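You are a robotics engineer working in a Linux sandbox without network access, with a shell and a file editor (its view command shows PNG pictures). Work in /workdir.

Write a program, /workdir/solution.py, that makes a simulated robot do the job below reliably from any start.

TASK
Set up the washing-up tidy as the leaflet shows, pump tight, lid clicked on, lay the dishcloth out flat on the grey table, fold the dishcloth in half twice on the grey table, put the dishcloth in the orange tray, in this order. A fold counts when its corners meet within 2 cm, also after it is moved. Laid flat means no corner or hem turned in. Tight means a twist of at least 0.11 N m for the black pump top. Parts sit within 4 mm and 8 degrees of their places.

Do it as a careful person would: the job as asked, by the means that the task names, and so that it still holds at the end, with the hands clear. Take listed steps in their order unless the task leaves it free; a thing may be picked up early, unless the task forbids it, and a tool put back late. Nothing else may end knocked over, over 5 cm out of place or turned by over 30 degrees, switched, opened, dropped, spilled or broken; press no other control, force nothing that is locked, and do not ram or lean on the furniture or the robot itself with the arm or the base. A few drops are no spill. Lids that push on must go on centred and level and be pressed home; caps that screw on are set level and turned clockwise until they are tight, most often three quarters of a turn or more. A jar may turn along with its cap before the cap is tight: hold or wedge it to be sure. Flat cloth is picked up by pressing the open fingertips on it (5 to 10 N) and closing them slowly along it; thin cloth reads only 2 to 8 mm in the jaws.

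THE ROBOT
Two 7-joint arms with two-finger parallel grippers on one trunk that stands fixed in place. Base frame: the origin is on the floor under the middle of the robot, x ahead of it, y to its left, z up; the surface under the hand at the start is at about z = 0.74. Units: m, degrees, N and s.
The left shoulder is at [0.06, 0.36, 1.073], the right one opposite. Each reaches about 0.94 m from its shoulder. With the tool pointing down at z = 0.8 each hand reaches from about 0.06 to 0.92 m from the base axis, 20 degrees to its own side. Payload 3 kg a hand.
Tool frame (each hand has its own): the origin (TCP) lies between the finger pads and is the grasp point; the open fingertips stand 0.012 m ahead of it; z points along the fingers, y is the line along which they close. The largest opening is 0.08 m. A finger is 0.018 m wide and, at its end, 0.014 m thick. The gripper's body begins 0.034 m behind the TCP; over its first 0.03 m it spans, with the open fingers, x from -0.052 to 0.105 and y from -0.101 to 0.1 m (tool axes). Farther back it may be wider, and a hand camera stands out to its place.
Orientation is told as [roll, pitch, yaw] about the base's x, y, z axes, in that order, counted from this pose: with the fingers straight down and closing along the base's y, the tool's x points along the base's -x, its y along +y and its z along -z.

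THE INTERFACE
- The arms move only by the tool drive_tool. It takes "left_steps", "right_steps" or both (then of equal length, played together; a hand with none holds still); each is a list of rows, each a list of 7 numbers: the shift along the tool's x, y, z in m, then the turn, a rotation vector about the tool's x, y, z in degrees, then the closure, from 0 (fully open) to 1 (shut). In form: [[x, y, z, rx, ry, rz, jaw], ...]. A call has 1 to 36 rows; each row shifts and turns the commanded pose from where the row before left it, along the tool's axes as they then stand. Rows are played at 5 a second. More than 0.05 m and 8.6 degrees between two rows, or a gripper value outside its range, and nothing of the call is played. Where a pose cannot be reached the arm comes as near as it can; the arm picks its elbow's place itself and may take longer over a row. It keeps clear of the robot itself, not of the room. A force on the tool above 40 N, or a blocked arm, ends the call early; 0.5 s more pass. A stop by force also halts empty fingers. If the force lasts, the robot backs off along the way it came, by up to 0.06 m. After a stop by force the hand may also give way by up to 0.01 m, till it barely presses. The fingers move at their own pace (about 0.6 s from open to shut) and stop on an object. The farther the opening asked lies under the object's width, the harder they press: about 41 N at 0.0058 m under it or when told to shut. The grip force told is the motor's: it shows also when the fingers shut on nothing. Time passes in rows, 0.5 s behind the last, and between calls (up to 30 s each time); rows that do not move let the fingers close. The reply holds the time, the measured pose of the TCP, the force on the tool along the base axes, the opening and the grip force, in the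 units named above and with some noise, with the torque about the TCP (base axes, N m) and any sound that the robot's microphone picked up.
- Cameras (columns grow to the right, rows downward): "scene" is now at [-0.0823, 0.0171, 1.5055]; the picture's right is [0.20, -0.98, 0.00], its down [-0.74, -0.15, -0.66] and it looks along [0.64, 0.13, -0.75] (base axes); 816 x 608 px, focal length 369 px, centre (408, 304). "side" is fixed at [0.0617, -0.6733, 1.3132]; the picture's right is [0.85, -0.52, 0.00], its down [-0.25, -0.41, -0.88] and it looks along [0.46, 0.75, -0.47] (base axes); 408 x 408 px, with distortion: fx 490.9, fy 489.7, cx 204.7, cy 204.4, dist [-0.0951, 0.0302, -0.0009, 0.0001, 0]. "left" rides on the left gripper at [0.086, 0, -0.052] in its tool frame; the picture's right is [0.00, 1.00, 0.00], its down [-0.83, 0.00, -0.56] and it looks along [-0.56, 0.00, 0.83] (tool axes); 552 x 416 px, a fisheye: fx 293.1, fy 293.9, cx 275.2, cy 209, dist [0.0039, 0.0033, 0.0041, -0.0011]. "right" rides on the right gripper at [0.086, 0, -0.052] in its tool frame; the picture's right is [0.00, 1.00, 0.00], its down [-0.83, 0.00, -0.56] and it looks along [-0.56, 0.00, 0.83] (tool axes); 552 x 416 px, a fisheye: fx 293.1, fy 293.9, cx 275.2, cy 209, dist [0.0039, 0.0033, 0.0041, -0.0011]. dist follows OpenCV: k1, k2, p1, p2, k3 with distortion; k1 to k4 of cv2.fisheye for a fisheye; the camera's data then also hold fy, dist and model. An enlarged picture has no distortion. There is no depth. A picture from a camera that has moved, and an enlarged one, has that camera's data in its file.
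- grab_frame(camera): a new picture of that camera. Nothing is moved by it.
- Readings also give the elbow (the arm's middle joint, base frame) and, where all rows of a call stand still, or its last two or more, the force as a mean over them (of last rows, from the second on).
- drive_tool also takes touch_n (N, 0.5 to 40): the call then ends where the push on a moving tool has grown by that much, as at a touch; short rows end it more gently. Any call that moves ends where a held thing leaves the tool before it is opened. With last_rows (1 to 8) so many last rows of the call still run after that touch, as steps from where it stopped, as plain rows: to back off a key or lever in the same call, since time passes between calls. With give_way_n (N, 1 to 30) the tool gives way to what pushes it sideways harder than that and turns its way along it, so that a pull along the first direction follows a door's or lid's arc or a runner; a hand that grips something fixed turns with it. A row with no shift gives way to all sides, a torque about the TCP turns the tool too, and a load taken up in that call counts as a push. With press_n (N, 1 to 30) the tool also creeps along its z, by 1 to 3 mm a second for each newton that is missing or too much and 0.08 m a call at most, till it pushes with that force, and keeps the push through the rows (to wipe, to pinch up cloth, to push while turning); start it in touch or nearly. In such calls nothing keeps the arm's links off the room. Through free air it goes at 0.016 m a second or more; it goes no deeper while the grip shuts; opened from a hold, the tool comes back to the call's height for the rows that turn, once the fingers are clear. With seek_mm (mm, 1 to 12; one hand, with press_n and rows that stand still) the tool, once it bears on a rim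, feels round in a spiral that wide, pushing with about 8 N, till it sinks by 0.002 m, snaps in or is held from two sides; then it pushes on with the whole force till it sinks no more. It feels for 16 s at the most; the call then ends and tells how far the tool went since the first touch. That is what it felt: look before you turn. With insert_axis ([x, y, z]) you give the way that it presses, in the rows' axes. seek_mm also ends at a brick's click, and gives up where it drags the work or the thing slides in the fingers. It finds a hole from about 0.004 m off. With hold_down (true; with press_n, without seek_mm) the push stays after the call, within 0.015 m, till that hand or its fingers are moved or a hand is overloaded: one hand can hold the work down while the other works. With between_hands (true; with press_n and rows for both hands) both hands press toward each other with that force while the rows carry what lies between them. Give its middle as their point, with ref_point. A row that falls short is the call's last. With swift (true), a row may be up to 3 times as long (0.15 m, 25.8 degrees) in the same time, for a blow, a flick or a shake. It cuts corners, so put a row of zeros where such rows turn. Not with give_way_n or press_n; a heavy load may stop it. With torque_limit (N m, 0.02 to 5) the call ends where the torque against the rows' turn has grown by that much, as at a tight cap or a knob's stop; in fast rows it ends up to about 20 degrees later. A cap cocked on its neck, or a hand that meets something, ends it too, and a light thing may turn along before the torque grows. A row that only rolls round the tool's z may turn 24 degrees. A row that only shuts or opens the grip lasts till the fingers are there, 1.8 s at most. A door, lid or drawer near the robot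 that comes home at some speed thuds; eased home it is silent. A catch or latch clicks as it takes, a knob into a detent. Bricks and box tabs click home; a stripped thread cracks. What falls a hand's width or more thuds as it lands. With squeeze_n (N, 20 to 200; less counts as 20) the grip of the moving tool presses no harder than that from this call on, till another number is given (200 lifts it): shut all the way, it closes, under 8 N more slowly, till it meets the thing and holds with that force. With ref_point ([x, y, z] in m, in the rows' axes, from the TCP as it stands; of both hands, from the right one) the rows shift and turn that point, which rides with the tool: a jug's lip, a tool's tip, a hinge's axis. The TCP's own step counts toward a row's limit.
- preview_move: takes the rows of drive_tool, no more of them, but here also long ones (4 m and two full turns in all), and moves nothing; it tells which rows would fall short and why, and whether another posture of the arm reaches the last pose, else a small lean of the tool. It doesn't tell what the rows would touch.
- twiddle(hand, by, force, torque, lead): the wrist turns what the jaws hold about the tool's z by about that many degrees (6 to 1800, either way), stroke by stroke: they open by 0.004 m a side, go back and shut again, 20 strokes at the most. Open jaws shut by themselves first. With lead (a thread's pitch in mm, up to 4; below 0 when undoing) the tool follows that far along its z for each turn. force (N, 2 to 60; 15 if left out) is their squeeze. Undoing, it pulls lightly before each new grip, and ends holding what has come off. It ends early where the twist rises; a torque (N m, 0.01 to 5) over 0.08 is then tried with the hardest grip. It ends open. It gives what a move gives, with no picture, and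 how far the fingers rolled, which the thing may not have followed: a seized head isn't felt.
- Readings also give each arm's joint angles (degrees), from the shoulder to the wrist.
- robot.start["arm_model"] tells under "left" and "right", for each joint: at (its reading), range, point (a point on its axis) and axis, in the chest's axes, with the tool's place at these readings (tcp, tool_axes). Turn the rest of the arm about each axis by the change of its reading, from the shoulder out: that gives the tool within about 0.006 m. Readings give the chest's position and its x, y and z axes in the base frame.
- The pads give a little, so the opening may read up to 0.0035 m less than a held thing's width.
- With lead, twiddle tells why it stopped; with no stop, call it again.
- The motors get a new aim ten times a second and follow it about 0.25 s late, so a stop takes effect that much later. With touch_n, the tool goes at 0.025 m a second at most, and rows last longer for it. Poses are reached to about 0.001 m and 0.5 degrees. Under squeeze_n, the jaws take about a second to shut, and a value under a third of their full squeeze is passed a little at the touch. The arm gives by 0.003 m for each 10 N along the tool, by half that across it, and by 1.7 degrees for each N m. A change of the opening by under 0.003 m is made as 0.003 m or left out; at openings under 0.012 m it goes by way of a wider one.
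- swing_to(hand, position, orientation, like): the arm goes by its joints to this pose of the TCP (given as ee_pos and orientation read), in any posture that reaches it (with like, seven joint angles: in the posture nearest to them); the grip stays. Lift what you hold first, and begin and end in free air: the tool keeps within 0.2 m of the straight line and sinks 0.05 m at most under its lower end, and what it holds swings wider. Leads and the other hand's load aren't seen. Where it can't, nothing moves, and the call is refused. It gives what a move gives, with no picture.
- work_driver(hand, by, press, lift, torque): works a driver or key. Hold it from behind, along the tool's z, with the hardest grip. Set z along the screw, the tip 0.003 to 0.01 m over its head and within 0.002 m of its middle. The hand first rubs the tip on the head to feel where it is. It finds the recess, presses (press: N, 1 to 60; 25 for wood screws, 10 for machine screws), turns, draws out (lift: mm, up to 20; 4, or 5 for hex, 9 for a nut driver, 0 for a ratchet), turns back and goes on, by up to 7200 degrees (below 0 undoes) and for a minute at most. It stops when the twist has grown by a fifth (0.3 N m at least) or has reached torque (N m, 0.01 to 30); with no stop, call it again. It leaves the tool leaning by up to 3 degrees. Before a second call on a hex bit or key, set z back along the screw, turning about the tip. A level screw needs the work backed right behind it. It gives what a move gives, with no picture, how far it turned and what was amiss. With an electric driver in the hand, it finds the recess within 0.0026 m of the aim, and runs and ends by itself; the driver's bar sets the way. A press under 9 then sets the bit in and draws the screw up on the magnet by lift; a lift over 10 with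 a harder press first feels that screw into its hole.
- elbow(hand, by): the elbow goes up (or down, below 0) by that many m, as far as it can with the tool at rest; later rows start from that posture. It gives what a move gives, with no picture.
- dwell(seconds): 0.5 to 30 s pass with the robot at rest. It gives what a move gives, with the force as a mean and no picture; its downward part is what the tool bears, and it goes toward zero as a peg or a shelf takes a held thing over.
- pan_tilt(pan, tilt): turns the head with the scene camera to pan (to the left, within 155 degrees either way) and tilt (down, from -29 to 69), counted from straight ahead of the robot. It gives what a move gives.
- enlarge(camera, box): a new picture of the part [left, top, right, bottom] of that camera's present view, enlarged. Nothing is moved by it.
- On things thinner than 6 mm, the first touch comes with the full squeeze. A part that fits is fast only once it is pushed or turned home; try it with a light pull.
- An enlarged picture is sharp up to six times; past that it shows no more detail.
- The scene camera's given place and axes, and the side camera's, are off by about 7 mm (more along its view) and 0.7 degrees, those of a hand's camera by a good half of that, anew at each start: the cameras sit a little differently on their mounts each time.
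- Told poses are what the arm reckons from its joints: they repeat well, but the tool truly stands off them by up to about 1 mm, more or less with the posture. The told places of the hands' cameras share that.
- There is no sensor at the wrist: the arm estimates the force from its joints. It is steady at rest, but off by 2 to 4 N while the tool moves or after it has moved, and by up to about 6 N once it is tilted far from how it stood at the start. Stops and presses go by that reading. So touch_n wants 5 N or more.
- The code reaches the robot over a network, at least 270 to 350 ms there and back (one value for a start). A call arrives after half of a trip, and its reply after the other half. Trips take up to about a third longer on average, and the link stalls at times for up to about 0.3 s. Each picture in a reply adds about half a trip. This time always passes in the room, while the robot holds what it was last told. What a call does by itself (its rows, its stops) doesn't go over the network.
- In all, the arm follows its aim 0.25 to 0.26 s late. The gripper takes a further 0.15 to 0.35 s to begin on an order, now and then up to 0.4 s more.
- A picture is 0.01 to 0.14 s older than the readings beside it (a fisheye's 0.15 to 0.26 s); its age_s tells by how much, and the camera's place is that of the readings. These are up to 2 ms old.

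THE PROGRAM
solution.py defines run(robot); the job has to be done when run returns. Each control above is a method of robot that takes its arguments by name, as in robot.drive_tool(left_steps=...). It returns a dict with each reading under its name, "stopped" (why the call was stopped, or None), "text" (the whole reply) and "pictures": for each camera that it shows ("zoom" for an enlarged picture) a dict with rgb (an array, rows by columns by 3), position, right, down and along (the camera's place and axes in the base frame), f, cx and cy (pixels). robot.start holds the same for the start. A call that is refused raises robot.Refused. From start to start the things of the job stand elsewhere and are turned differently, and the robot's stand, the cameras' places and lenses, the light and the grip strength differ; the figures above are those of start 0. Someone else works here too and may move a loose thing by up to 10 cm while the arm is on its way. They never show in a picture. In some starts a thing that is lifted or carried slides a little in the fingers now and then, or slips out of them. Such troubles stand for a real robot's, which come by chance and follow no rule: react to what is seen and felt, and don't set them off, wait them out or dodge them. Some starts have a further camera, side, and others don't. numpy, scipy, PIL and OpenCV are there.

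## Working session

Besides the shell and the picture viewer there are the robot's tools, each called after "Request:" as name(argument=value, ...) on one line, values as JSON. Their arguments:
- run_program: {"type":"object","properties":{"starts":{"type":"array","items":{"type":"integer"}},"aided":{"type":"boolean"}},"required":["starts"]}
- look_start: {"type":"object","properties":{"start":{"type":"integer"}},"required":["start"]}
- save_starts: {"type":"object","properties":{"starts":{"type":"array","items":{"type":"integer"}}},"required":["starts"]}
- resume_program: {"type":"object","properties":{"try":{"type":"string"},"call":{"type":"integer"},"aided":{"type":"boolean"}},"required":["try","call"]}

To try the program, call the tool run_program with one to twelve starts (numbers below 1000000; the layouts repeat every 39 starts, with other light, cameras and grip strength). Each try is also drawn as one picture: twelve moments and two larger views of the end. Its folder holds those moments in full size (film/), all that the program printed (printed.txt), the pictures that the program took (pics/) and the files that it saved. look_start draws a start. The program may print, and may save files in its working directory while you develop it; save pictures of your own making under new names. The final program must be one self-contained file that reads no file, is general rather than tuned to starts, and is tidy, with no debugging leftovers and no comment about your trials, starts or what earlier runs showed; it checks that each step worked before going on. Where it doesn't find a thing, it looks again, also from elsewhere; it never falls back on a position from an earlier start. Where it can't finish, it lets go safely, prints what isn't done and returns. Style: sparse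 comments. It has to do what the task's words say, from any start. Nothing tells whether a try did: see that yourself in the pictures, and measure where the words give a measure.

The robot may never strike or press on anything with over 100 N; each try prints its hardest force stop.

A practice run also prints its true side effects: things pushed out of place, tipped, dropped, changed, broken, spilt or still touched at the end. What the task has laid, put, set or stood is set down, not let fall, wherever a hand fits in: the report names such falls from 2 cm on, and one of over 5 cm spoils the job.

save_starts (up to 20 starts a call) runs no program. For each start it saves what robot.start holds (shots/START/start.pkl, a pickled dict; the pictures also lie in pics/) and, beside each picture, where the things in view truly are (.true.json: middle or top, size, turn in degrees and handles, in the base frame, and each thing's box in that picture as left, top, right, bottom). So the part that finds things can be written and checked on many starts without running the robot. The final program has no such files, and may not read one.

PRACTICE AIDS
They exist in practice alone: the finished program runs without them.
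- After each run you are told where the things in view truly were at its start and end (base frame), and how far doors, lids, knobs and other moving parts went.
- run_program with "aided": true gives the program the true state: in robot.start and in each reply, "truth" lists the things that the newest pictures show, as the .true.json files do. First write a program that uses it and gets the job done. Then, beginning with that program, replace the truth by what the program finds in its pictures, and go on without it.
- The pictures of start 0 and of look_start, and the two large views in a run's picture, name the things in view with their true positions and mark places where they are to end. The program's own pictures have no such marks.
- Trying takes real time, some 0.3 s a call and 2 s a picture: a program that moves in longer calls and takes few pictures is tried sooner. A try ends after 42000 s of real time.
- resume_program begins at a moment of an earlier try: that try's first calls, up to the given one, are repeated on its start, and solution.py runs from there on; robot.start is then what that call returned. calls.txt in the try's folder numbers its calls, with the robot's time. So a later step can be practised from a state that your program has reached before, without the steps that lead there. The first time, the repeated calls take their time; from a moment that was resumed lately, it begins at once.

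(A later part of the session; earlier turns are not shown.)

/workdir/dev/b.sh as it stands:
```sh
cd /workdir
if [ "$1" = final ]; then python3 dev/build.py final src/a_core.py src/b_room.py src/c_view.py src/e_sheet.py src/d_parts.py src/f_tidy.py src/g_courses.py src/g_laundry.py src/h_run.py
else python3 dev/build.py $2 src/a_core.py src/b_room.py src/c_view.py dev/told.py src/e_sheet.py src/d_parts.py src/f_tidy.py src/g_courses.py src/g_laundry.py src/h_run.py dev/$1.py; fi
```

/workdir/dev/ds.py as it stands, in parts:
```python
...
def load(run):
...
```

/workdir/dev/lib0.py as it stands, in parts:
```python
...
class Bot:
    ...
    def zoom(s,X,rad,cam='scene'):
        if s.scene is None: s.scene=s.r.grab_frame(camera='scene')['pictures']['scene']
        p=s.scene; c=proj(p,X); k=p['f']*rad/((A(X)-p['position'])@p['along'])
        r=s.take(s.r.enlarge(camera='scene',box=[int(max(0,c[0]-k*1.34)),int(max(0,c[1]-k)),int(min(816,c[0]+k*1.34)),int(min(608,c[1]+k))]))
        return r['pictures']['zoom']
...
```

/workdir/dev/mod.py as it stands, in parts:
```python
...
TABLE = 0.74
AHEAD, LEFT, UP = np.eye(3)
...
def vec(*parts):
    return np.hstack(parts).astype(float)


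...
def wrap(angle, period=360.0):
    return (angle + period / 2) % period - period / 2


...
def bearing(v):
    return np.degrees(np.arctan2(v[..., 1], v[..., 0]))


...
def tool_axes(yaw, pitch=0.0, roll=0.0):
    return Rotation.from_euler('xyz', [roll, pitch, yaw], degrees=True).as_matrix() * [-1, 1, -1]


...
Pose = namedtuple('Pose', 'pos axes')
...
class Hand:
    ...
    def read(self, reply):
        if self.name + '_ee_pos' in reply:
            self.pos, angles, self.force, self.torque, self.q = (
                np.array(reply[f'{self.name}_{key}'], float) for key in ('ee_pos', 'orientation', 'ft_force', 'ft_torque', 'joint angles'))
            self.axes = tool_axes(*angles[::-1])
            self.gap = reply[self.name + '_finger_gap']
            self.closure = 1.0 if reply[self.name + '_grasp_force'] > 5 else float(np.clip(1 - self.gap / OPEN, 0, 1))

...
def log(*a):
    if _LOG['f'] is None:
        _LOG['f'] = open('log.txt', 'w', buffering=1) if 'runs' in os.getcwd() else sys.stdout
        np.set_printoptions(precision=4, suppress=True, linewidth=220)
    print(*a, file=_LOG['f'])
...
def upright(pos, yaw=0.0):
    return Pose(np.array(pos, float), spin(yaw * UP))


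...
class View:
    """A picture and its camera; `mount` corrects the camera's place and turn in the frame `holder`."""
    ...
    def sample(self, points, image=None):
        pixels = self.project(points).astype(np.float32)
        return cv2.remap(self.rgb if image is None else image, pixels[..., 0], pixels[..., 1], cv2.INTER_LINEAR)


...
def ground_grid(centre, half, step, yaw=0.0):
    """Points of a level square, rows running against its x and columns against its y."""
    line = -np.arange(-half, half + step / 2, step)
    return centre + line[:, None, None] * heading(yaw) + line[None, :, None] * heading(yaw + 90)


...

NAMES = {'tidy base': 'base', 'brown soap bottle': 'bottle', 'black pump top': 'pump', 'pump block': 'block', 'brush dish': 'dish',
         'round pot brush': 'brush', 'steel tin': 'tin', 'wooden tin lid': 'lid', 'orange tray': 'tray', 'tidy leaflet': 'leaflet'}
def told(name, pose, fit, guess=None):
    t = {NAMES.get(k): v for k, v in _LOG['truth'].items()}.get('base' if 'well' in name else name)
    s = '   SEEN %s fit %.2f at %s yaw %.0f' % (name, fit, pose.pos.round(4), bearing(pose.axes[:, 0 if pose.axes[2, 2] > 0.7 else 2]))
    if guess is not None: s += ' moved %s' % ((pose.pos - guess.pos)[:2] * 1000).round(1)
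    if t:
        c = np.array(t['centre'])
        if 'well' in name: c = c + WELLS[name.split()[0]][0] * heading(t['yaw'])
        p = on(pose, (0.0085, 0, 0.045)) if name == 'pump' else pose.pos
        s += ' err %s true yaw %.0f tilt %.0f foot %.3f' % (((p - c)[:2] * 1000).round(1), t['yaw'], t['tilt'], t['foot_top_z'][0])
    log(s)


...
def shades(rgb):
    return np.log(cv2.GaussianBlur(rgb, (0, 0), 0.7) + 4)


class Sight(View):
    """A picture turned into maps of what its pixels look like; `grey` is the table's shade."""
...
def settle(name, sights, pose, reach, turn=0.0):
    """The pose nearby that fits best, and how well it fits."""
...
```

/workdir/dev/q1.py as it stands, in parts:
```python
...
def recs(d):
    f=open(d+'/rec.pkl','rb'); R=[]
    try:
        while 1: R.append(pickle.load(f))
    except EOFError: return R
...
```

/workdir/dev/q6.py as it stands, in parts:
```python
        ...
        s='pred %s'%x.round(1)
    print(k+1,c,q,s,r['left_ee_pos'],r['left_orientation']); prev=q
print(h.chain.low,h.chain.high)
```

```bash
cd /workdir; cat src/f_tidy.py
```

```text
# ---------------------------------------------------------------- setting up the tidy

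YAWS = np.arange(-180, 180, 10.0)
RISE = 0.12
PROBES = np.array(sorted((0.0013 * (i * heading(0) + j * heading(60)) for i, j in lattice(range(-4, 5), range(-4, 5))), key=lambda p: norm(p * (1, 1.3, 0))))[1:31]


def holder_of(name):
    return STACKED[name][0] if name in STACKED else 'base'


def tool_on(pose, grip):
    return Pose(on(pose, grip.pos), pose.axes @ grip.axes)


def collar_yaws(pump):
    level = bearing(np.cross(UP, pump.axes[:, 2]) @ pump.axes) + 90
    return (level, level + 180) if lies(pump) else YAWS[np.abs(wrap(YAWS, 180)) <= 40]


class Tidy:
    """The left hand sets up the tidy. A grip is the tool's pose in the frame of the part."""

    def __init__(self, body, room, eyes):
        self.body, self.room, self.eyes, self.hand = body, room, eyes, body.left
        self.origin, self.failures = None, 0

    def work(self):
        for name in PARTS:
            self.insist(self.fit, name)
            if name == 'pump':
                self.insist(self.screw_down)
        self.insist(self.click_lid)

    def insist(self, step, *arguments):
        for self.failures in range(6):
            try:
                return step(*arguments)
            except Trouble as trouble:
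                log('TROUBLE', trouble)  #DEV
                self.withdraw()
                if self.failures == 5:
                    raise trouble
                self.eyes.survey()

    def withdraw(self):
        """Sets down what is held where it came from, lets go and lifts the hand."""
        hand = self.hand
        if self.origin:
            hand.set_gap(0)
        if self.origin and hand.gap > 0.003:
            hand.move(at_height(hand.pos, max(hand.pos[2], TABLE + 0.17)))
            hand.swing([self.origin], self.room.solids())
            self.lower(self.origin.pos, 0.01)
        self.let_go()
        hand.move(at_height(hand.pos, max(hand.pos[2], TABLE + 0.2)), step=0.02)

    def reach(self, pos, axes=None):
        if self.hand.move(pos, axes, touch_n=8)['stopped']:
            raise Trouble('something is in the way')

    def lower(self, pos, slowly):
        """Goes down till the held part bears; gives how far above `pos` that is."""
        if not self.hand.move(pos + slowly * UP, touch_n=8)['stopped']:
            self.hand.move(pos - 0.006 * UP, touch_n=6, step=0.005)
        log('   short by %.4f' % (self.hand.pos[2] - pos[2]))  #DEV
        return self.hand.pos[2] - pos[2]

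    def feel_in(self, pos, rim):
        """Tries places round `pos`, lifting in between so as to drag nothing, till the part goes into its seat."""
        hand = self.hand
        level = hand.pos[2]
        for offset in PROBES @ spin(bearing(hand.axes[:, 1]) * UP - 90 * UP).T:
            stops = [at_height(hand.aim.pos, level + 0.0025)] + [at_height(pos + offset, level + z) for z in (0.0025, 0.0025, 0, -0.0025, -0.005, -0.007)]
            self.body.play({hand: [(stop, hand.aim.axes, hand.jaw) for stop in stops]}, touch_n=6)
            if hand.pos[2] < level - min(0.4 * rim, 0.004):
                return self.lower(pos + offset, min(hand.pos[2] - pos[2], 0.004))
        return level - pos[2]

    def let_go(self):
        """Opens a little; at the height of the pump, wide enough to clear its spout."""
        hand = self.hand
        hand.move(hand.pos + 0.0005 * UP)
        hand.set_gap(OPEN if hand.pos[2] > TABLE + 0.1 else min(hand.gap + 0.011, OPEN))
        self.origin, hand.load = None, np.zeros((0, 4))

    def picks(self, name, grips, width):
        pose = self.room.things[name]
        options = [(*tool_on(pose, grip), 0, grip) for grip in grips]
        return self.hand.stations(options, self.room.solids(name), width + 0.02, RISE, 0.0015, near=solids_of(name, pose))

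    def puts(self, name, grip):
        room, holder, seat = self.room, holder_of(name), self.room.seat(name)
        options = [(*tool_on(upright(seat, yaw), grip), 0, grip) for yaw in YAWS]
        gap, rise = (OPEN, 0.09) if name == 'pump' else (PARTS[name].width + 0.008, TABLE + 0.12 - seat[2])
        return self.hand.stations(options, room.solids(name, holder), gap, rise, 0.0015, near=solids_of(holder, room.things[holder]))

    def plan(self, name):
        """Stations at the part with a grip that also serves at its seat, and how awkward the best is."""
        pose, part, best = self.room.things[name], PARTS[name], (99, None)
        for rank, lean in enumerate((45, 55, 35, 65) if lies(pose) else (0, 10, 20, 30, 40, 50, 60)):
            for pitch, height in lattice(list({lean, -lean}), part.grips):
                extra = rank + 30 * (height - part.grips[0])
                if extra + 0.5 > best[0]:
                    continue
                if name in ('dish', 'lid', 'pump') and not lies(pose):
                    height += 0.009 * np.sin(np.radians(lean)) + 0.004 * (name == 'pump')
                picks = self.picks(name, [Pose(height * UP, tool_axes(yaw, pitch)) for yaw in (collar_yaws(pose) if name == 'pump' else YAWS)], part.width)
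                puts = picks and self.puts(name, picks[0].tag)
                if puts and extra + picks[0].cost + puts[0].cost < best[0]:
                    best = extra + picks[0].cost + puts[0].cost, picks
                    log('PLAN', name, round(best[0], 1), pitch, round(height, 4), 'room %.4f %.4f' % (picks[0].room, puts[0].room))  #DEV
        return best

    def pick(self, name, stations, width):
        hand, room = self.hand, self.room
        if not stations:
            raise Trouble(f'the {name} cannot be reached')
        hand.set_gap(width + 0.02)
        station = hand.swing(stations, room.solids())
        self.reach(station.pos + 0.07 * UP)
        grip = station.tag
        pos, axes = tool_on(self.eyes.confirm(name, room.things[name], turn=10 * (name == 'pump')), grip)
        hand.move(pos + 0.06 * UP, axes)
        self.reach(pos)
        hand.set_gap(0)
        log('   gap', hand.gap)  #DEV
        if abs(hand.gap + 0.0013 - width) > 0.0035:
            raise Trouble(f'the grip on the {name} has missed')
        self.origin = station._replace(pos=pos, axes=axes, above=pos + RISE * UP)
        hand.load = spheres_of(name, Pose(-grip.pos @ grip.axes, grip.axes.T))
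        del room.things[name]
        if hand.move(pos + RISE * UP, step=0.02)['stopped'] or hand.gap < width - 0.008:
            raise Trouble(f'the {name} has slipped')
        return grip

    def fit(self, name):
        hand, room, part = self.hand, self.room, PARTS[name]
        if norm(room.things[name].pos - room.seat(name)) < 0.004:
            return room.fitted.append(name)
        cost, stations = self.plan(name)
        if lies(room.things[name]) and cost > 8 + 3 * self.failures:
            self.lay_pump_free()
            cost, stations = self.plan(name)
        grip = self.pick(name, stations, part.width)
        station = hand.swing(self.puts(name, grip), room.solids(), level=None if name == 'pump' else 12)
        if hand.gap < part.width - 0.008:
            raise Trouble(f'the {name} has slipped')
        seat = self.find_seat(name)
        pos, room.offered, self.body.heard = seat + grip.pos, name, ''
        hand.move(at_height(pos, hand.aim.pos[2]))
        short = self.lower(pos, part.rim + 0.006)
        if 0.55 * part.rim < short < part.rim + 0.008:
            short = self.feel_in(pos, part.rim)
        if short > 0.55 * part.rim:
            raise Trouble(f'the {name} does not go into its place')
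        if name in ('pump', 'lid'):
            hand.press(*((8, 5) if name == 'pump' else (21, 10)))
        self.let_go()
        room.things[name] = upright(at_height(hand.pos, seat[2]), bearing((hand.axes @ grip.axes.T)[:, 0]))
        hand.move(at_height(hand.pos, station.above[2]))
        self.eyes.confirm(name, room.things[name], 0.004, 15 * (name == 'pump'), 0.6)
        room.fitted.append(name)

    def find_seat(self, name):
        room, holder, sights = self.room, holder_of(name), [self.eyes.look(wide=True)]
        if holder != 'base':
            seen = self.eyes.confirm(holder, room.things[holder], share=0.7, sights=sights)
            if name != 'pump' or norm(seen.pos - room.things[holder].pos) > 0.005:
                room.things[holder] = seen
            return room.seat(name)
        room.move_base(self.eyes.confirm('base', room.things['base'], turn=5, share=0.7, sights=sights))
        well, fit = settle(name + ' well', sights, upright(at_height(room.seat(name), TABLE)), 0.002)
        told(name + ' well', well, fit, upright(at_height(room.seat(name), TABLE)))  #DEV
        return well.pos + WELL_FLOOR * UP if fit > 0.35 else room.seat(name)

    def lay_pump_free(self):
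        """A pump that cannot be taken as needed is taken in any other way and laid down in the open."""
        hand, room = self.hand, self.room
        pump = room.things['pump']
        top = bearing(UP @ pump.axes)
        holds = {0.034: [Pose(COLLAR * UP + 0.004 * heading(top), tool_axes(yaw, pitch)) for yaw in collar_yaws(pump) for pitch in range(-120, 121, 15)],
                 0.04: [Pose(0.07 * UP + 0.0165 * side + shift * np.cross(side, UP), np.c_[np.cross(side, axis), axis, -side])
                        for side in heading(top + np.arange(-30, 31, 15)) for axis in (UP, -UP) for shift in (0, 0.005, -0.005)],
                 0.006: [Pose(z * UP + 0.003 * side, spin(pitch * np.cross(side, UP)) @ np.c_[axis, np.cross(axis, side), -side])
                         for side in heading(top + np.arange(-30, 31, 15)) for axis in (UP, -UP) for z in (0.03, 0.015) for pitch in (0, 17, -17, 35)]}
        choices = [(self.picks('pump', [g for g in grips if (pump.axes @ g.axes)[2, 2] < -0.75], width), width) for width, grips in holds.items()]
        stations, width = min(choices, key=lambda c: c[0][0].cost + 2 * (c[1] < 0.01) if c[0] else 99)
        grip = self.pick('pump', stations, width)
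        solids = room.solids()[1:]
        spots = lattice(room.front + np.arange(0.09, 0.33, 0.035), room.wall - np.arange(0.13, 0.5, 0.04), np.arange(0, 360, 30))
        poses = [lying(spot, spot[2], np.sign(pump.axes[2, 1]), False) for spot in spots]
        again = [(*tool_on(pose, Pose(0.062 * UP, tool_axes(yaw, pitch))), 0, pose) for pose in poses
                 if clearance(solids, spheres_of('pump', pose)) > 0.015 for yaw in collar_yaws(pose) for pitch in (45, -45)]
        again = hand.stations(again, room.solids(), 0.054, RISE, 0.0015, keep=150) if again else []
        options = [(*tool_on(s.tag, grip), s.cost + crowding(clearance(solids, spheres_of('pump', s.tag)) / 4), grip) for s in again]
        station = hand.swing(hand.stations(options, solids, width + 0.015, RISE) if options else [], room.solids())
        log('PLAN relay', width, station.pos, round(station.cost, 1))  #DEV
        self.lower(station.pos, 0.008)
        self.let_go()
        hand.move(station.above)
        self.eyes.survey()

    def plan_strokes(self):
        """Stations at the pump from which the hand can turn it clockwise by a quarter turn."""
        hand, room = self.hand, self.room
        pos = room.things['pump'].pos + 0.065 * UP
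        solids, best = room.solids('pump', 'bottle'), (99, None)
        turns = spin(np.r_[0:-91:-10][:, None] * UP)[:, None]
        for rank, pitch in enumerate((0, 15, -15, 30, -30)):
            stations = best[0] > rank + 1 and hand.stations([(pos, tool_axes(yaw, pitch), 0, None) for yaw in YAWS], solids, OPEN, 0.07)
            if not stations:
                continue
            axes = turns @ np.array([s.axes for s in stations])
            q, fine = hand.chain.follow(np.array([s.q for s in stations]), np.broadcast_to(pos, axes.shape[:-1]), axes)
            space = np.minimum(clearance(solids, carried(np.vstack([PALM, finger_spheres(OPEN)]), pos, axes)), clearance(solids, hand.chain.spheres(q)) / 2).min(0)
            cost = (np.array([s.cost for s in stations]) + rank + crowding(space) + 99 * ((space < 0.002) | ~fine.all(0))
                    + np.maximum(15 - hand.chain.leeway(q).min(0), 0) / 5 + np.maximum(45 - q[..., 3].min(0), 0) / 10)
            if cost.min() < best[0]:
                best = cost.min(), [stations[i] for i in np.argsort(cost) if cost[i] < 99]
                log('PLAN strokes', round(best[0], 1), pitch, round(bearing(-best[1][0].axes[:, 0])))  #DEV
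        if not best[1]:
            raise Trouble('there is no room to turn the pump')
        return best[1]

    def stroke(self, station, most, force=0, parts=1):
        """Grips the collar clear of the spout and turns it clockwise by up to `most`; gives the angle and the mean twist."""
        hand, pump = self.hand, self.room.things['pump']
        grip, notch = at_height(pump.pos, station.pos[2]), 2.5
        knuckles = balls(lattice([-0.009, 0, 0.009], [-0.029, 0.029], [-0.012, -0.018, -0.024]), 0.004)
        fingers = np.vstack([finger_spheres(gap) for gap in (0.034, 0.046, 0.058)] + [knuckles, PALM])
        free = clearance(solids_of('pump', pump)[-1:], carried(fingers, grip, spin(np.arange(0, 360, notch)[:, None] * UP) @ station.axes)) > 0.001
        late = lambda turned: next((n for n in range(36) if free[turned - n]), 99)
        most = max(round(most / notch), 1)
        if late(0) > 36:
            raise Trouble('the spout is in the way')
        turn = notch * max(range(1, min(36 - late(0), most) + 1), key=lambda n: 1.01 * n - late(n) * (n < most))
        way = hand.path(grip + 0.012 * UP, spin(-notch * late(0) * UP) @ station.axes, turn=8.4)
        self.body.play({hand: way + hand.path(grip, start=way[-1])})
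        hand.set_gap(0)
        if not 0.03 < hand.gap < 0.0345:
            raise Trouble('the grip on the pump has missed')
        rest, twists = hand.force[2], []
        for _ in range(3 if force > 15 else force > 0):
            if hand.force[2] - rest < force - 2:
                hand.move(hand.aim.pos - GIVE * (force - hand.force[2] + rest) * UP, count=2)
        for _ in range(parts):
            if hand.move(axes=spin(-turn / parts * UP) @ hand.aim.axes, turn=8.4)['stopped']:
                raise Trouble('the pump jams')
            twists.append(hand.torque[2])
        log('   stroke late %.0f turn %.0f force %.0f twist %.2f z %.4f' % (notch * late(0), turn, hand.force[2], np.mean(twists), hand.pos[2]))  #DEV
        self.room.things['pump'] = Pose(pump.pos, spin(-turn * UP) @ pump.axes)
        self.body.play({hand: [(grip, hand.aim.axes, 1), (grip, hand.aim.axes, 0)]})
        return turn, np.mean(twists)

    def find_pump(self, station):
        """Looks at the pump on the bottle; gives how far its spout is anticlockwise of where the leaflet shows it."""
        room, sights = self.room, []
        self.hand.move(station.above)
        for turn in (-80, 0):
            self.hand.move(station.above, spin(turn * UP) @ station.axes, turn=8.4)
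            sights.append(self.eyes.look(wide=True))
        pump = self.eyes.confirm('pump', room.things['pump'], 0.005, 60, sights=sights)
        if norm(pump.pos - room.things['pump'].pos) < 0.004:
            pump = Pose(room.things['pump'].pos, pump.axes)
        room.things['base'] = self.eyes.confirm('base', room.things['base'], turn=8, share=0.5, sights=sights)
        room.things.update(pump=pump, bottle=upright(at_height(pump.pos, TABLE + WELL_FLOOR)))
        return wrap(bearing(pump.axes[:, 0]) - bearing(room.things['base'].axes[:, 0]) + 90)

    def screw_down(self):
        """Pressed into its well, the bottle holds against the twist; unpressed, it turns along till the spout points right."""
        self.hand.set_gap(OPEN)
        station = self.hand.swing(self.plan_strokes(), self.room.solids())
        self.find_pump(station)
        turned = 0
        while turned < 600:
            turned += self.stroke(station, 90, 10 if turned < 400 else 22)[0]
        for force in (30, 31, 32):
            twist = self.stroke(station, 45, force, 6)[1] - self.stroke(station, 45, 0, 6)[1]
            log('   twist %.2f' % twist)  #DEV
            if twist > 0.12:
                break
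        for _ in range(4):
            rest = self.find_pump(station)
            log('   spout off %.0f' % rest)  #DEV
            if abs(rest) < 6:
                break
            rest = rest % 360 - 14 * (rest % 360 > 40)
            while rest > 1.5:
                rest -= self.stroke(station, rest)[0]

    def click_lid(self):
        hand, room = self.hand, self.room
        for force in (30, 35):
            if 'snap' in self.body.heard:
                return
            hand.set_gap(0.012)
            options = [(room.things['lid'].pos + 0.029 * UP, tool_axes(yaw, pitch), abs(pitch) / 10, None) for yaw in YAWS for pitch in (0, 15, -15, 30, -30)]
            station = hand.swing(hand.stations(options, room.solids('lid', 'tin'), 0.012, 0.07), room.solids())
            lid = self.eyes.confirm('lid', room.things['lid'], share=0.6)
            self.lower(lid.pos + 0.029 * UP, 0.01)
            hand.press(force, 12)
            hand.move(station.above)
```

```bash
cd /workdir/runs; grep -l -E "has slipped|left the tool" */log.txt | while read f; do n=$(grep -c "slipped" $f); if [ $n -gt 0 ]; then echo "$f: $(grep -E 'TROUBLE|FAILED' $f | head -4 | tr '\n' ';' | cut -c1-220)"; fi; done; echo; ls -d */ | sed 's/_start/ /' | awk '{a[$1]=a[$1]" "$2} END{for(k in a) print k, a[k]}' | sort | tr -d '/'
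```

```text
027_start42/log.txt: TROUBLE the dish has slipped;TROUBLE the left arm was stopped: stopped (left hand): the force on the tool passed its limit at 40 N (the readings are from after the stop); the commanded pose is now the measured one;TROUBL
027_start55/log.txt: TROUBLE the pump has slipped;TROUBLE the grip on the pump has missed;TROUBLE the brush has slipped;TROUBLE the brush is not where it was;
030_start42/log.txt: TROUBLE the tin has slipped;FAILED cannot find the tin;

002  3
003  3
004  0
005  0 1 2
006  0 117 156 195 234 273 312 351 39 390 429 78
007  11 128 50 89
008  15 3
009  0 3 45 47
010  1 14 15 4 44 54 93 94
011  132 15 166 54 93
012  93
013  0 10 11 12 14 15 16 17 19 4 7 9
014  0 10 11 12 14 15 16 17 19 4 7 9
015  0 10 11 12 13 14 15 16 19 4 7 9
016  0 1 10 11 14 15 16 2 3 7 8 9
017  0
018  0
019  0
020  0
021  0
022  0
023  0
024  0
025  0
026  39 40 42 43 45 47 48 49 50 51 52 55
027  39 40 42 43 45 47 48 49 50 51 52 55
028  0 10 11 12 14 19 2 4 6 7 8 9
029  43 44 45 46 48 49 51 52 53 54 55 58
030  42 47 51 52 55 83 84 88 90 91 93 96
```

```bash
cd /workdir/runs; for s in 51 52 55 47; do echo == $s; grep -E "spout|twist -?[0-9.]+$|SEEN pump|SEEN base" 030_start$s/log.txt | tail -n 14 | cut -c1-170 | head -14; done; cat ../dev/p6.py | head -50
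```

```text
== 51
   SEEN pump fit 1.75 at [0.4966 0.1114 0.757 ] yaw -59 err [-2.6 -0.2] true yaw 30 tilt 90 foot 0.728
   SEEN pump fit 2.16 at [0.4996 0.1109 0.757 ] yaw -60 moved [ 3.  -0.5] err [-0.4 -1.4] true yaw 30 tilt 90 foot 0.728
   SEEN pump fit 1.50 at [0.8631 0.3889 0.786 ] yaw 107 moved [-1.5 -3. ] err [-1.5 -3. ] true yaw -158 tilt 0 foot 0.786
   SEEN pump fit 1.26 at [0.8645 0.3895 0.786 ] yaw 111 moved [-0.1 -2.4] err [-0.6 -2.6] true yaw -158 tilt 0 foot 0.786
   SEEN base fit 0.72 at [0.8502 0.3224 0.74  ] yaw -101 moved [-0.6 -2.2] err [-1.8 -1.6] true yaw -101 tilt 0 foot 0.740
   twist 0.16
   SEEN pump fit 1.13 at [0.8629 0.3901 0.786 ] yaw 95 moved [-1.7 -1.8] err [-3.9 -1.4] true yaw 178 tilt 0 foot 0.782
   SEEN base fit 0.74 at [0.85   0.3224 0.74  ] yaw -101 moved [-0.2 -0. ] err [-2.  -1.6] true yaw -101 tilt 0 foot 0.740
   spout off -73
   SEEN pump fit 1.08 at [0.864  0.3914 0.786 ] yaw 171 moved [-0.6 -0.5] err [-2.4 -0.3] true yaw -93 tilt 0 foot 0.782
   SEEN base fit 0.75 at [0.8498 0.3222 0.74  ] yaw -101 moved [-0.2 -0.3] err [-2.2 -1.8] true yaw -101 tilt 0 foot 0.740
   spout off 3
   SEEN base fit 0.80 at [0.8504 0.3233 0.74  ] yaw -101 moved [0.6 1.2] err [-1.6 -0.7] true yaw -101 tilt 0 foot 0.740
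   SEEN base fit 0.68 at [0.852  0.3237 0.74  ] yaw -103 moved [1.6 0.4] err [-0.  -0.3] true yaw -101 tilt 0 foot 0.740
== 52
   SEEN pump fit 1.31 at [0.7167 0.4643 0.786 ] yaw 136 moved [3.3 2. ] err [2.7 1.3] true yaw -139 tilt 0 foot 0.786
   SEEN base fit 0.90 at [0.7198 0.3925 0.74  ] yaw -85 moved [-0.2  0.2] err [1.8 0.5] true yaw -85 tilt 0 foot 0.740
   twist 0.24
   SEEN pump fit 1.19 at [0.714  0.4606 0.786 ] yaw 161 moved [ 0.6 -1.7] err [ 0.  -0.6] true yaw -114 tilt 0 foot 0.782
   SEEN base fit 0.87 at [0.7197 0.3926 0.74  ] yaw -85 moved [-0.1  0.1] err [1.7 1.6] true yaw -86 tilt 0 foot 0.740
   spout off -24
   SEEN pump fit 1.04 at [0.7129 0.4598 0.786 ] yaw -160 moved [-0.5 -2.5] err [-0.1 -2.1] true yaw -76 tilt 0 foot 0.782
   SEEN base fit 0.88 at [0.7198 0.3922 0.74  ] yaw -85 moved [ 0.1 -0.4] err [1.8 1.2] true yaw -86 tilt 0 foot 0.740
   spout off 15
   SEEN pump fit 1.14 at [0.7139 0.4611 0.786 ] yaw -177 moved [ 0.5 -1.2] err [ 0.4 -0.3] true yaw -91 tilt 0 foot 0.782
   SEEN base fit 0.88 at [0.72   0.3921 0.74  ] yaw -85 moved [ 0.1 -0. ] err [2.  1.1] true yaw -86 tilt 0 foot 0.740
   spout off -2
   SEEN base fit 0.86 at [0.7197 0.3926 0.74  ] yaw -86 moved [-0.3  0.5] err [1.7 1.6] true yaw -86 tilt 0 foot 0.740
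   SEEN base fit 0.66 at [0.7191 0.3916 0.74  ] yaw -85 moved [-0.5 -1. ] err [1.1 0.6] true yaw -86 tilt 0 foot 0.740
== 55
   SEEN pump fit 1.57 at [0.5102 0.1557 0.757 ] yaw -121 err [-2.6 -0.8] true yaw -31 tilt 90 foot 0.728
   SEEN pump fit 2.17 at [0.511  0.1549 0.757 ] yaw -121 moved [ 0.8 -0.8] err [-1.6 -1.6] true yaw -31 tilt 90 foot 0.728
   SEEN pump fit 1.55 at [0.7213 0.412  0.786 ] yaw 51 moved [ 3.  -0.2] err [ 2.6 -0.5] true yaw 136 tilt 0 foot 0.786
   SEEN pump fit 1.09 at [0.7189 0.4125 0.786 ] yaw 45 moved [0.6 0.3] err [ 0.9 -0.5] true yaw 136 tilt 0 foot 0.786
   SEEN base fit 0.91 at [0.7416 0.3462 0.74  ] yaw -69 moved [-0.1  0.4] err [-0.4 -0.8] true yaw -70 tilt 0 foot 0.740
   twist 0.20
   SEEN pump fit 1.15 at [0.7183 0.4134 0.786 ] yaw 29 moved [-0.   1.2] err [-0.3  0.5] true yaw 114 tilt 0 foot 0.782
   SEEN base fit 0.94 at [0.7419 0.3461 0.74  ] yaw -70 moved [ 0.4 -0.1] err [-0.1 -0.9] true yaw -70 tilt 0 foot 0.740
   spout off -171
   SEEN pump fit 1.14 at [0.7175 0.4107 0.786 ] yaw -157 moved [-0.8 -1.5] err [-0.3 -0.6] true yaw -61 tilt 0 foot 0.782
   SEEN base fit 0.93 at [0.7422 0.346  0.74  ] yaw -70 moved [ 0.3 -0.1] err [ 0.2 -1. ] true yaw -70 tilt 0 foot 0.740
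   spout off 4
   SEEN base fit 0.73 at [0.7424 0.3461 0.74  ] yaw -70 moved [0.2 0.1] err [ 0.4 -0.9] true yaw -70 tilt 0 foot 0.740
   SEEN base fit 0.66 at [0.7439 0.3469 0.74  ] yaw -71 moved [1.5 0.8] err [ 1.9 -0.1] true yaw -70 tilt 0 foot 0.740
== 47
   SEEN base fit 0.90 at [0.5806 0.3629 0.74  ] yaw -89 moved [-0.5  1.4] err [-0.4 -0.1] true yaw -89 tilt 0 foot 0.740
   twist 0.14
   SEEN pump fit 0.97 at [0.5803 0.4313 0.786 ] yaw -54 moved [ 0.8 -1.1] err [ 0.3 -0.6] true yaw 28 tilt 0 foot 0.782
   SEEN base fit 0.93 at [0.5805 0.3627 0.74  ] yaw -89 moved [-0.1 -0.2] err [-1.5 -0.3] true yaw -89 tilt 0 foot 0.740
   spout off 125
   SEEN pump fit 0.90 at [0.5798 0.4349 0.786 ] yaw -171 moved [0.3 2.5] err [-0.6  2.6] true yaw -82 tilt 0 foot 0.782
   SEEN base fit 0.95 at [0.5806 0.3622 0.74  ] yaw -89 moved [ 0.1 -0.5] err [-1.4 -0.8] true yaw -89 tilt 0 foot 0.740
   spout off 7
   SEEN pump fit 0.91 at [0.5822 0.4355 0.786 ] yaw -175 moved [2.7 3.1] err [1.8 2.8] true yaw -89 tilt 0 foot 0.782
   SEEN base fit 0.95 at [0.5807 0.3622 0.74  ] yaw -89 moved [0.1 0.1] err [-1.3 -0.8] true yaw -89 tilt 0 foot 0.740
   spout off 3
   SEEN base fit 1.06 at [0.5804 0.362  0.74  ] yaw -88 err [-1.6 -1. ] true yaw -89 tilt 0 foot 0.740
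   SEEN base fit 0.70 at [0.5795 0.3622 0.74  ] yaw -88 moved [-0.9  0.2] err [-2.5 -0.8] true yaw -89 tilt 0 foot 0.740
   SEEN base fit 0.55 at [0.5772 0.3623 0.74  ] yaw -86 moved [-2.3  0.1] err [-4.8 -0.7] true yaw -89 tilt 0 foot 0.740
"""Why courses fail."""
from p5 import *
def why(crew,hand,courses,without=(),top=6):
    level,*solids=crew.room.solids('cloth',*without); gap=courses[0].steps[0].gap
    options=[(c.steps[0].pos,c.steps[0].axes,c.cost,n) for n,c in enumerate(courses)]
    stations=hand.stations(options,[level]+solids,gap,0.05,alone=True,keep=len(options))
    print(' ',hand.name,len(courses),'courses',len(set(s.tag for s in stations)),'with stations')
    if not stations: return
    poses=[[(s.above,s.axes)]+courses[s.tag].steps for s in stations]
    pos,axes,given=refined(*(np.array([[pose[i] for pose in row] for row in poses]).swapaxes(0,1) for i in range(2)))
    q,fine=hand.chain.follow(np.array([s.q for s in stations]),pos,axes)
    table=box(vec(crew.room.front+0.5,0,TABLE-0.1),(1,2,0.2))
    arm=np.array([clearance([s],hand.chain.spheres(q))/2 for s in solids+[table]]); palm=np.array([clearance([s],carried(PALM,pos,axes)) for s in solids+[table]]); fin=np.array([clearance([s],carried(finger_spheres(gap),pos,axes)) for s in solids])
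    room=np.minimum(np.minimum(arm.min(0),palm.min(0)),fin.min(0))
    lee=hand.chain.leeway(q)
    cost=np.array([s.cost for s in stations])+np.maximum(20-lee.min(0),0)/10+np.maximum(50-q[...,3].min(0),0)/6+40*~fine.all(0)+crowding(room.min(0))+40*(room.min(0)<.003)
    step=lambda k:int(np.searchsorted(given,k))-1
    for i in np.argsort(cost)[:top]:
        k=lee[:,i].argmin(); j=np.minimum(q[k,i]-hand.chain.low,hand.chain.high-q[k,i]).argmin()
        f=lambda a:'%.3f(s%d@%d)'%(a[:,:,i].min(),a[:,:,i].min(1).argmin(),step(a[:,:,i].min(0).argmin()))
        print('    %.1f'%cost[i],courses[stations[i].tag].tag,'st %.1f'%stations[i].cost,'bad',sorted(set(step(k) for k in np.flatnonzero(~fine[:,i]))),'lee %.0f j%d@%d'%(lee[k,i],j,step(k)),'elbow %.0f'%q[:,i,3].min(),'arm',f(arm),'palm',f(palm),'fin',f(fin))
def hook(job):
    crew=job.crew; t0,a0=crew.together,crew.alone
    def tog(courses,*w):
        try: return t0(courses,*w)
        except Trouble:
            for h in crew.hands: why(crew,h,courses(h),w)
            raise
    def al(courses,*w,hands=None):
        try: return a0(courses,*w,hands=hands)
        except Trouble:
            for h in hands or crew.hands: why(crew,h,courses(h),w)
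            raise
    crew.together,crew.alone=tog,al
if __name__=='__main__':
  mod.trace=lambda *a:None
  mod.log=lambda *a: print(' '.join(map(str,a)).replace('np.float64','')) if 'PLAN' in str(a[0]) and ('both' in a[0] or float(a[0].split()[-1])>4) else None
  what=sys.argv[1]
  for n in map(int,sys.argv[2:]):
   for length,width in (CLOTH[::-1],CLOTH):
    f=F3(n); body=Body(f); room=assembled(n); eyes=E(body,room); job=L(body,room,eyes); hook(job)
    print('=====',n,'%.2f'%room.front,length)
    try:
        job.home=eyes.find_tray()
        job.move_tray(upright((min(job.front+0.55,0.94),room.wall-0.789,TABLE),90))
        eyes.q=rect(room.front,job.lane,length,width,3); job.centre=job.middle
        if 't' in what: job.turn_over(job.look())
        quad=eyes.q=rect(room.front,job.lane,length,width)
        if 'f' in what:
          for step in (job.fold,job.fold,job.stow):
```

```bash
cd /workdir; cat dev/q1.py; cat dev/p7.py; ls runs/030_start55/pics | head -30; grep -n "mount" runs/030_start55/log.txt; cat runs/030_start55/pics/$(ls runs/030_start55/pics | grep left.json | tail -1); grep -n -B12 -A3 "spout off" runs/030_start55/log.txt | cut -c1-150 | tail -22
```

```text
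"""Real and foreseen postures in two-handed calls."""
from p1 import *
import pickle,glob
def recs(d):
    f=open(d+'/rec.pkl','rb'); R=[]
    try:
        while 1: R.append(pickle.load(f))
    except EOFError: return R
if __name__=='__main__':
  b=Body(Fake(0)); rows=[]
  for d in sorted(glob.glob('/workdir/runs/028_start*')):
    R=recs(d); prev=None
    for i,(c,a,r) in enumerate(R):
        if 'left_joint angles' not in r: continue
        q={h:np.array(r[h.name+'_joint angles']) for h in (b.left,b.right)}
        if c=='drive_tool' and 'left_steps' in a and 'right_steps' in a and prev is not None and len(a['left_steps'])>8 and not r['stopped']:
            pq={}; least=1
            for h in q:
                p,ax=h.chain.pose(prev[h]); x=prev[h]; L=[]
                for row in a[h.name+'_steps']:
                    p=p+ax@row[:3]; ax=ax@spin(row[3:6]); x=h.chain.approach(x,p,ax,3); L.append(x)
                pq[h]=x
            real=separation(*(h.hull(q[h]) for h in q)); pred=separation(*(h.hull(pq[h]) for h in q))
            rows.append((real,pred,d[-7:],i+1,'leant' in r['text'],[np.round(q[h]-pq[h])[[0,2,4]].tolist() for h in q]))
        prev=q
  rows.sort(key=lambda r:r[0]-r[1])
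  for r in rows[:8]+sorted(rows)[:10]: print('%.3f %.3f'%r[:2],*r[2:])
  print(len(rows),np.percentile([r[0]-r[1] for r in rows],[1,5,25,50,75,95]))
"""One round of lay_flat on real pictures."""
from p5 import *
from c1 import pictures
import re,traceback
class Stop(Exception): pass
class E2(E):
    def find_cloth(s,centre):
        if s.n: raise Stop()
        s.n=1; s.room.cloth=s.o.spheres(); return s.o
mod.trace=lambda *a:None
out=[]
mod.log=lambda *a: out.append(' '.join(map(str,a)).replace('   PLAN ','').replace('np.float64','').replace(', ',','))
for k,(tag,v,t) in enumerate(pictures()):
    if k%int(sys.argv[2])!=int(sys.argv[1]): continue
    n=int(re.findall(r'\d+',tag)[1])%39
    f=F3(n); body=Body(f); room=assembled(n); eyes=E2(body,room); job=Laundry(body,room,eyes); t0=time.process_time(); out.clear()
    room.things['tray']=upright((min(job.front+0.55,0.94),room.wall-0.789,TABLE),90)
    eyes.o=Outline(v,np.array(t['centre'])); eyes.n=0; job.centre=eyes.o.centre
    try: job.lay_flat()
    except Stop: pass
    print(tag,'%.2f'%room.front,'share %.2f'%eyes.o.share,'t %.0f cpu %.0f'%(f.t,time.process_time()-t0),' | '.join(out),flush=True)
000_left.json
000_left.png
000_right.json
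000_right.png
000_scene.json
000_scene.png
000_side.json
000_side.png
004_zoom.json
004_zoom.png
006_zoom.json
006_zoom.png
009_zoom.json
009_zoom.png
012_zoom.json
012_zoom.png
015_zoom.json
015_zoom.png
017_zoom.json
017_zoom.png
023_left.json
023_left.png
030_left.json
030_left.png
039_left.json
039_left.png
045_left.json
045_left.png
055_zoom.json
055_zoom.png
19:mount [-1.9092 -0.88   -5.8515  0.1547  0.213  -0.1906] rms 0.59 trusted 21.0
{"position": [0.782, 0.3649, 0.9266], "right": [0.984, -0.1784, -0.0019], "down": [-0.1465, -0.8135, 0.5628], "along": [-0.1019, -0.5536, -0.8265], "f": 293.1, "cx": 275.2, "cy": 209.0, "fy": 293.9, "dist": [0.0039, 0.0033, 0.0041, -0.0011], "model": "fisheye", "age_s": 0.234}242-   SEEN base fit 0.94 at [0.7419 0.3461 0.74  ] yaw -70 moved [ 0.4 -0.1] err [-0.1 -0.9] true yaw -70 tilt 0 foot 0.740
243:   spout off -171
244-  #170 t358.3 drive[3]  L[0.7178,0.4116,0.8469] o[0.1,0.3,-19.9] F[0.4,-1.3,0.0] T[0.22,-0.13,0.08] g0.0800  
245-  #171 t359.9 drive[1]  L[0.7178,0.4118,0.8472] o[0.1,0.2,-19.9] F[0.2,-1.2,-0.1] T[0.2,-0.14,0.07] g0.0328  
246-  #172 t362.9 drive[11]  L[0.7178,0.412,0.8472] o[-0.1,0.0,-110.2] F[0.4,0.5,-0.7] T[-0.01,0.03,-0.07] g0.0328  
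--
249-  #174 t368.3 drive[12]  L[0.7177,0.4122,0.8476] o[-0.3,-0.1,-19.7] F[-0.2,-0.7,0.4] T[0.11,-0.04,-0.04] g0.0800  
250-  #175 t370.1 drive[1]  L[0.717,0.4123,0.847] o[-0.3,0.0,-19.8] F[0.6,-2.0,1.4] T[0.27,0.0,0.0] g0.0328  
251-  #176 t373.2 drive[11]  L[0.7174,0.4121,0.8471] o[0.0,0.2,-105.0] F[2.0,0.1,-1.0] T[-0.03,-0.01,-0.04] g0.0328  
252-   stroke late 0 turn 85 force -1 twist -0.04 z 0.8471
253-  #177 t375.0 drive[2]  L[0.7174,0.4121,0.8471] o[0.0,0.1,-104.9] F[2.0,0.1,-1.0] T[-0.03,-0.03,-0.04] g0.0800  
254-  #178 t376.4 drive[3]  L[0.7174,0.4122,0.9161] o[-0.1,0.1,-104.9] F[3.0,0.0,-1.0] T[0.08,0.0,-0.15] g0.0800  
255-  #179 t377.4 drive[1]  L[0.7175,0.4121,0.9167] o[0.0,0.1,-99.9] F[2.9,0.4,-2.4] T[0.1,0.11,-0.16] g0.0800  
256-  #180 t-1.0 grab_ {'camera': 'left'}   
257-  #181 t380.7 drive[10]  L[0.7178,0.4126,0.9169] o[0.0,-0.1,-19.8] F[1.8,-0.8,0.3] T[0.13,0.12,-0.25] g0.0800  
258-  #182 t-1.0 grab_ {'camera': 'left'}   
259-   SEEN pump fit 1.14 at [0.7175 0.4107 0.786 ] yaw -157 moved [-0.8 -1.5] err [-0.3 -0.6] true yaw -61 tilt 0 foot 0.782
260-   SEEN base fit 0.93 at [0.7422 0.346  0.74  ] yaw -70 moved [ 0.3 -0.1] err [ 0.2 -1. ] true yaw -70 tilt 0 foot 0.740
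261:   spout off 4
262-PLAN dish 2.9 0.0 0.029 room 0.0170 0.0062
263-PLAN dish 2.2 10.0 0.0306 room 0.0172 0.0144
264-  #183 t384.3 drive[1]  L[0.7178,0.4125,0.9168] o[0.0,-0.1,-20.0] F[2.2,-1.0,0.7] T[0.19,0.2,-0.24] g0.0760  
```

```bash
cd /workdir; sh dev/b.sh r_mix mod; cat > dev/y1.py <<'EOF'
"""Spout yaw from the pictures of past runs."""
import mod,glob,re,json,pickle,sys
from mod import *
from q1 import recs
from PIL import Image
def pic(d,n):
    f=glob.glob(d+'/pics/%03d_*.json'%n)[0]; p=json.load(open(f)); p['rgb']=np.array(Image.open(f[:-4]+'png').convert('RGB')); return p
def cases():
  for d in sorted(glob.glob('/workdir/runs/0[23][670]_start*')):
    L=open(d+'/log.txt').read().split('\n')
    m=[l for l in L if l.startswith('mount')]
    if not m: continue
    mount=np.array(re.findall(r'-?\d+\.\d*',m[0].split(']')[0]),float)/np.repeat([1000,1],3)
    R=recs(d); first=int(sorted(glob.glob(d+'/pics/*zoom.json'))[0].split('/')[-1][:3]); v=View(pic(d,first))
    grey=np.median(v.sample(ground_grid(vec(0.58,0.22,TABLE),0.12,0.005),shades(v.rgb)),(0,1))
    for i,l in enumerate(L):
        if 'spout off' in l and 'SEEN pump' in L[i-2]:
            n=int(re.findall(r'#(\d+)',L[i-3])[0]); S=[]
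            for k in (n-2,n):
                o=R[k-2][2]['left_orientation']; S.append(Sight(pic(d,k),tool_axes(*o[::-1]),mount,grey))
            t=[t for t in R[n-1][2]['truth'] if 'pump top' in t['name']][0]
            x=np.array(re.findall(r'at \[(.*?)\]',L[i-2])[0].split(),float); yaw=float(re.findall(r'yaw (-?\d+)',L[i-2])[0])
            yield d[-12:],S,upright(x,yaw),t
if __name__=='__main__':
  E=[]
  for tag,S,pose,t in cases():
    true=t['yaw']-90; e=lambda p: wrap(bearing(p.axes[:,0])-true)
    low=Pose(pose.pos-0.004*UP,pose.axes)
    row=[e(pose),e(settle('pump',S,low,0.005,20)[0])]
    each=[settle('pump',[s],low,0.005,20) for s in S]; row+=[e(p) for p,f in each]; row.append(np.mean(row[-2:]))
    E.append(row); print(tag,np.round(row),np.round([f for p,f in each],2),[round(float(wrap(bearing(s.pos-pose.pos)-true))) for s in S],t['foot_top_z'][0])
  print(np.mean(E,0).round(1),np.std(E,0).round(1),np.abs(E).max(0).round(1))
EOF
cd dev; time python3 y1.py
```

```text
Traceback (most recent call last):
  File "/workdir/dev/y1.py", line 26, in <module>
    for tag,S,pose,t in cases():
                        ~~~~~^^
  File "/workdir/dev/y1.py", line 20, in cases
    o=R[k-2][2]['left_orientation']; S.append(Sight(pic(d,k),tool_axes(*o[::-1]),mount,grey))
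                                                    ~~~^^^^^
  File "/workdir/dev/y1.py", line 7, in pic
    f=glob.glob(d+'/pics/%03d_*.json'%n)[0]; p=json.load(open(f)); p['rgb']=np.array(Image.open(f[:-4]+'png').convert('RGB')); return p
      ~~~~~~~~~~~~~~~~~~~~~~~~~~~~~~~~~~^^^
IndexError: list index out of range

real	0m1.601s
user	0m1.243s
sys	0m0.179s
```

```bash
cd /workdir; ls runs/030_start55/pics | grep left.png | tr '\n' ' '; echo; grep grab_ runs/030_start55/log.txt | cut -d' ' -f3 | tr '\n' ' '; echo; ls runs/026_start39/pics | grep left.png | tr '\n' ' '; echo;  grep grab_ runs/026_start39/log.txt | cut -d' ' -f3 | tr '\n' ' '
```

```text
000_left.png 023_left.png 030_left.png 039_left.png 045_left.png 066_left.png 092_left.png 099_left.png 118_left.png 124_left.png 126_left.png 202_left.png 204_left.png 216_left.png 219_left.png 224_left.png 231_left.png 238_left.png 245_left.png 253_left.png 261_left.png 265_left.png 271_left.png 279_left.png 283_left.png 290_left.png 298_left.png 
#17 #23 #30 #34 #50 #70 #76 #92 #97 #99 #167 #169 #180 #182 #187 #193 #200 #206 #214 #221 #225 #231 #238 #242 #248 #256 
000_left.png 020_left.png 028_left.png 037_left.png 042_left.png 060_left.png 081_left.png 097_left.png 113_left.png 129_left.png 
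#15 #21 #28 #32 #46 #62 #75 #88 #102 
```

```bash
cd /workdir; python3 - <<'EOF'
p='dev/y1.py'; s=open(p).read()
s=s.replace("    for i,l in enumerate(L):","    G=[i+1 for i,r in enumerate(R) if r[0]=='grab_frame']; N=dict(zip(G,[int(f.split('/')[-1][:3]) for f in sorted(glob.glob(d+'/pics/*left.json'))[1:]]))\n    for i,l in enumerate(L):")
s=s.replace("pic(d,k)","pic(d,N[k])")
open(p,'w').write(s)
EOF
cd dev; time python3 y1.py
```

```text
Traceback (most recent call last):
  File "/workdir/dev/y1.py", line 27, in <module>
    for tag,S,pose,t in cases():
                        ~~~~~^^
  File "/workdir/dev/y1.py", line 21, in cases
    o=R[k-2][2]['left_orientation']; S.append(Sight(pic(d,N[k]),tool_axes(*o[::-1]),mount,grey))
                                                          ~^^^
KeyError: 167

real	0m0.934s
user	0m1.044s
sys	0m0.088s
```

```bash
cd /workdir; for d in runs/027_start39 runs/030_start55 runs/030_start51; do grep -c grab_ $d/log.txt; ls $d/pics | grep -c left.png; done; sed -i 's/0\[23\]\[670\]_start/0[23][70]_start/' dev/y1.py; sed -i 's/n=int(re.findall(r.#(\\d+).,L\[i-3\])\[0\]); S=\[\]/&\n            if n not in N or n-2 not in N: print("skip",d,n); continue/' dev/y1.py; cd dev; time python3 y1.py
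```

```text
25
26
26
27
25
26
skip /workdir/runs/027_start39 169
skip /workdir/runs/027_start39 183
skip /workdir/runs/027_start39 201
skip /workdir/runs/027_start40 147
skip /workdir/runs/027_start40 165
skip /workdir/runs/027_start40 183
skip /workdir/runs/027_start42 132
skip /workdir/runs/027_start42 150
skip /workdir/runs/027_start43 197
skip /workdir/runs/027_start43 203
skip /workdir/runs/027_start45 135
skip /workdir/runs/027_start45 141
skip /workdir/runs/027_start48 162
skip /workdir/runs/027_start49 127
skip /workdir/runs/027_start49 133
skip /workdir/runs/027_start49 151
skip /workdir/runs/027_start50 115
skip /workdir/runs/027_start50 121
skip /workdir/runs/027_start51 162
skip /workdir/runs/027_start55 194
skip /workdir/runs/027_start55 200
/030_start42 [ 6.  2. -0.  1.  1.] [1.24 1.43] [-28, 54] 0.782
/030_start42 [-9. -1. -4. -1. -2.] [1.3  1.26] [-58, 23] 0.782
/030_start47 [8. 5. 5. 4. 4.] [1.24 1.01] [61, 142] 0.782
/030_start47 [ 1.  1. -1.  2.  0.] [1.23 1.16] [169, -109] 0.782
/030_start47 [ 4. -1. -3.  0. -1.] [1.23 1.15] [176, -100] 0.782
/030_start51 [7. 3. 2. 3. 2.] [1.39 1.34] [51, 133] 0.782
/030_start51 [-6. -2. -3.  2. -0.] [1.36 1.24] [-37, 44] 0.782
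/030_start52 [5. 1. 3. 1. 2.] [1.26 1.44] [64, 145] 0.782
/030_start52 [ 6.  1. -6.  3. -1.] [1.28 1.4 ] [26, 108] 0.782
/030_start52 [4. 2. 3. 3. 3.] [1.26 1.4 ] [41, 122] 0.782
/030_start55 [5. 2. 0. 2. 1.] [1.1  1.43] [57, 138] 0.782
/030_start55 [-6. -1. -1. -4. -3.] [1.17 1.35] [-129, -50] 0.782
/030_start88 [4. 3. 2. 2. 2.] [1.33 1.44] [58, 140] 0.782
/030_start88 [ 6.  1. -5.  4. -1.] [1.25 1.38] [25, 107] 0.782
/030_start88 [3. 2. 2. 2. 2.] [1.27 1.42] [42, 123] 0.782
[ 2.5  1.  -0.4  1.7  0.6] [5.1 1.7 3.  2.  2. ] [9.  4.8 5.8 4.2 4.5]
real	0m13.361s
user	0m13.332s
sys	0m0.148s
```

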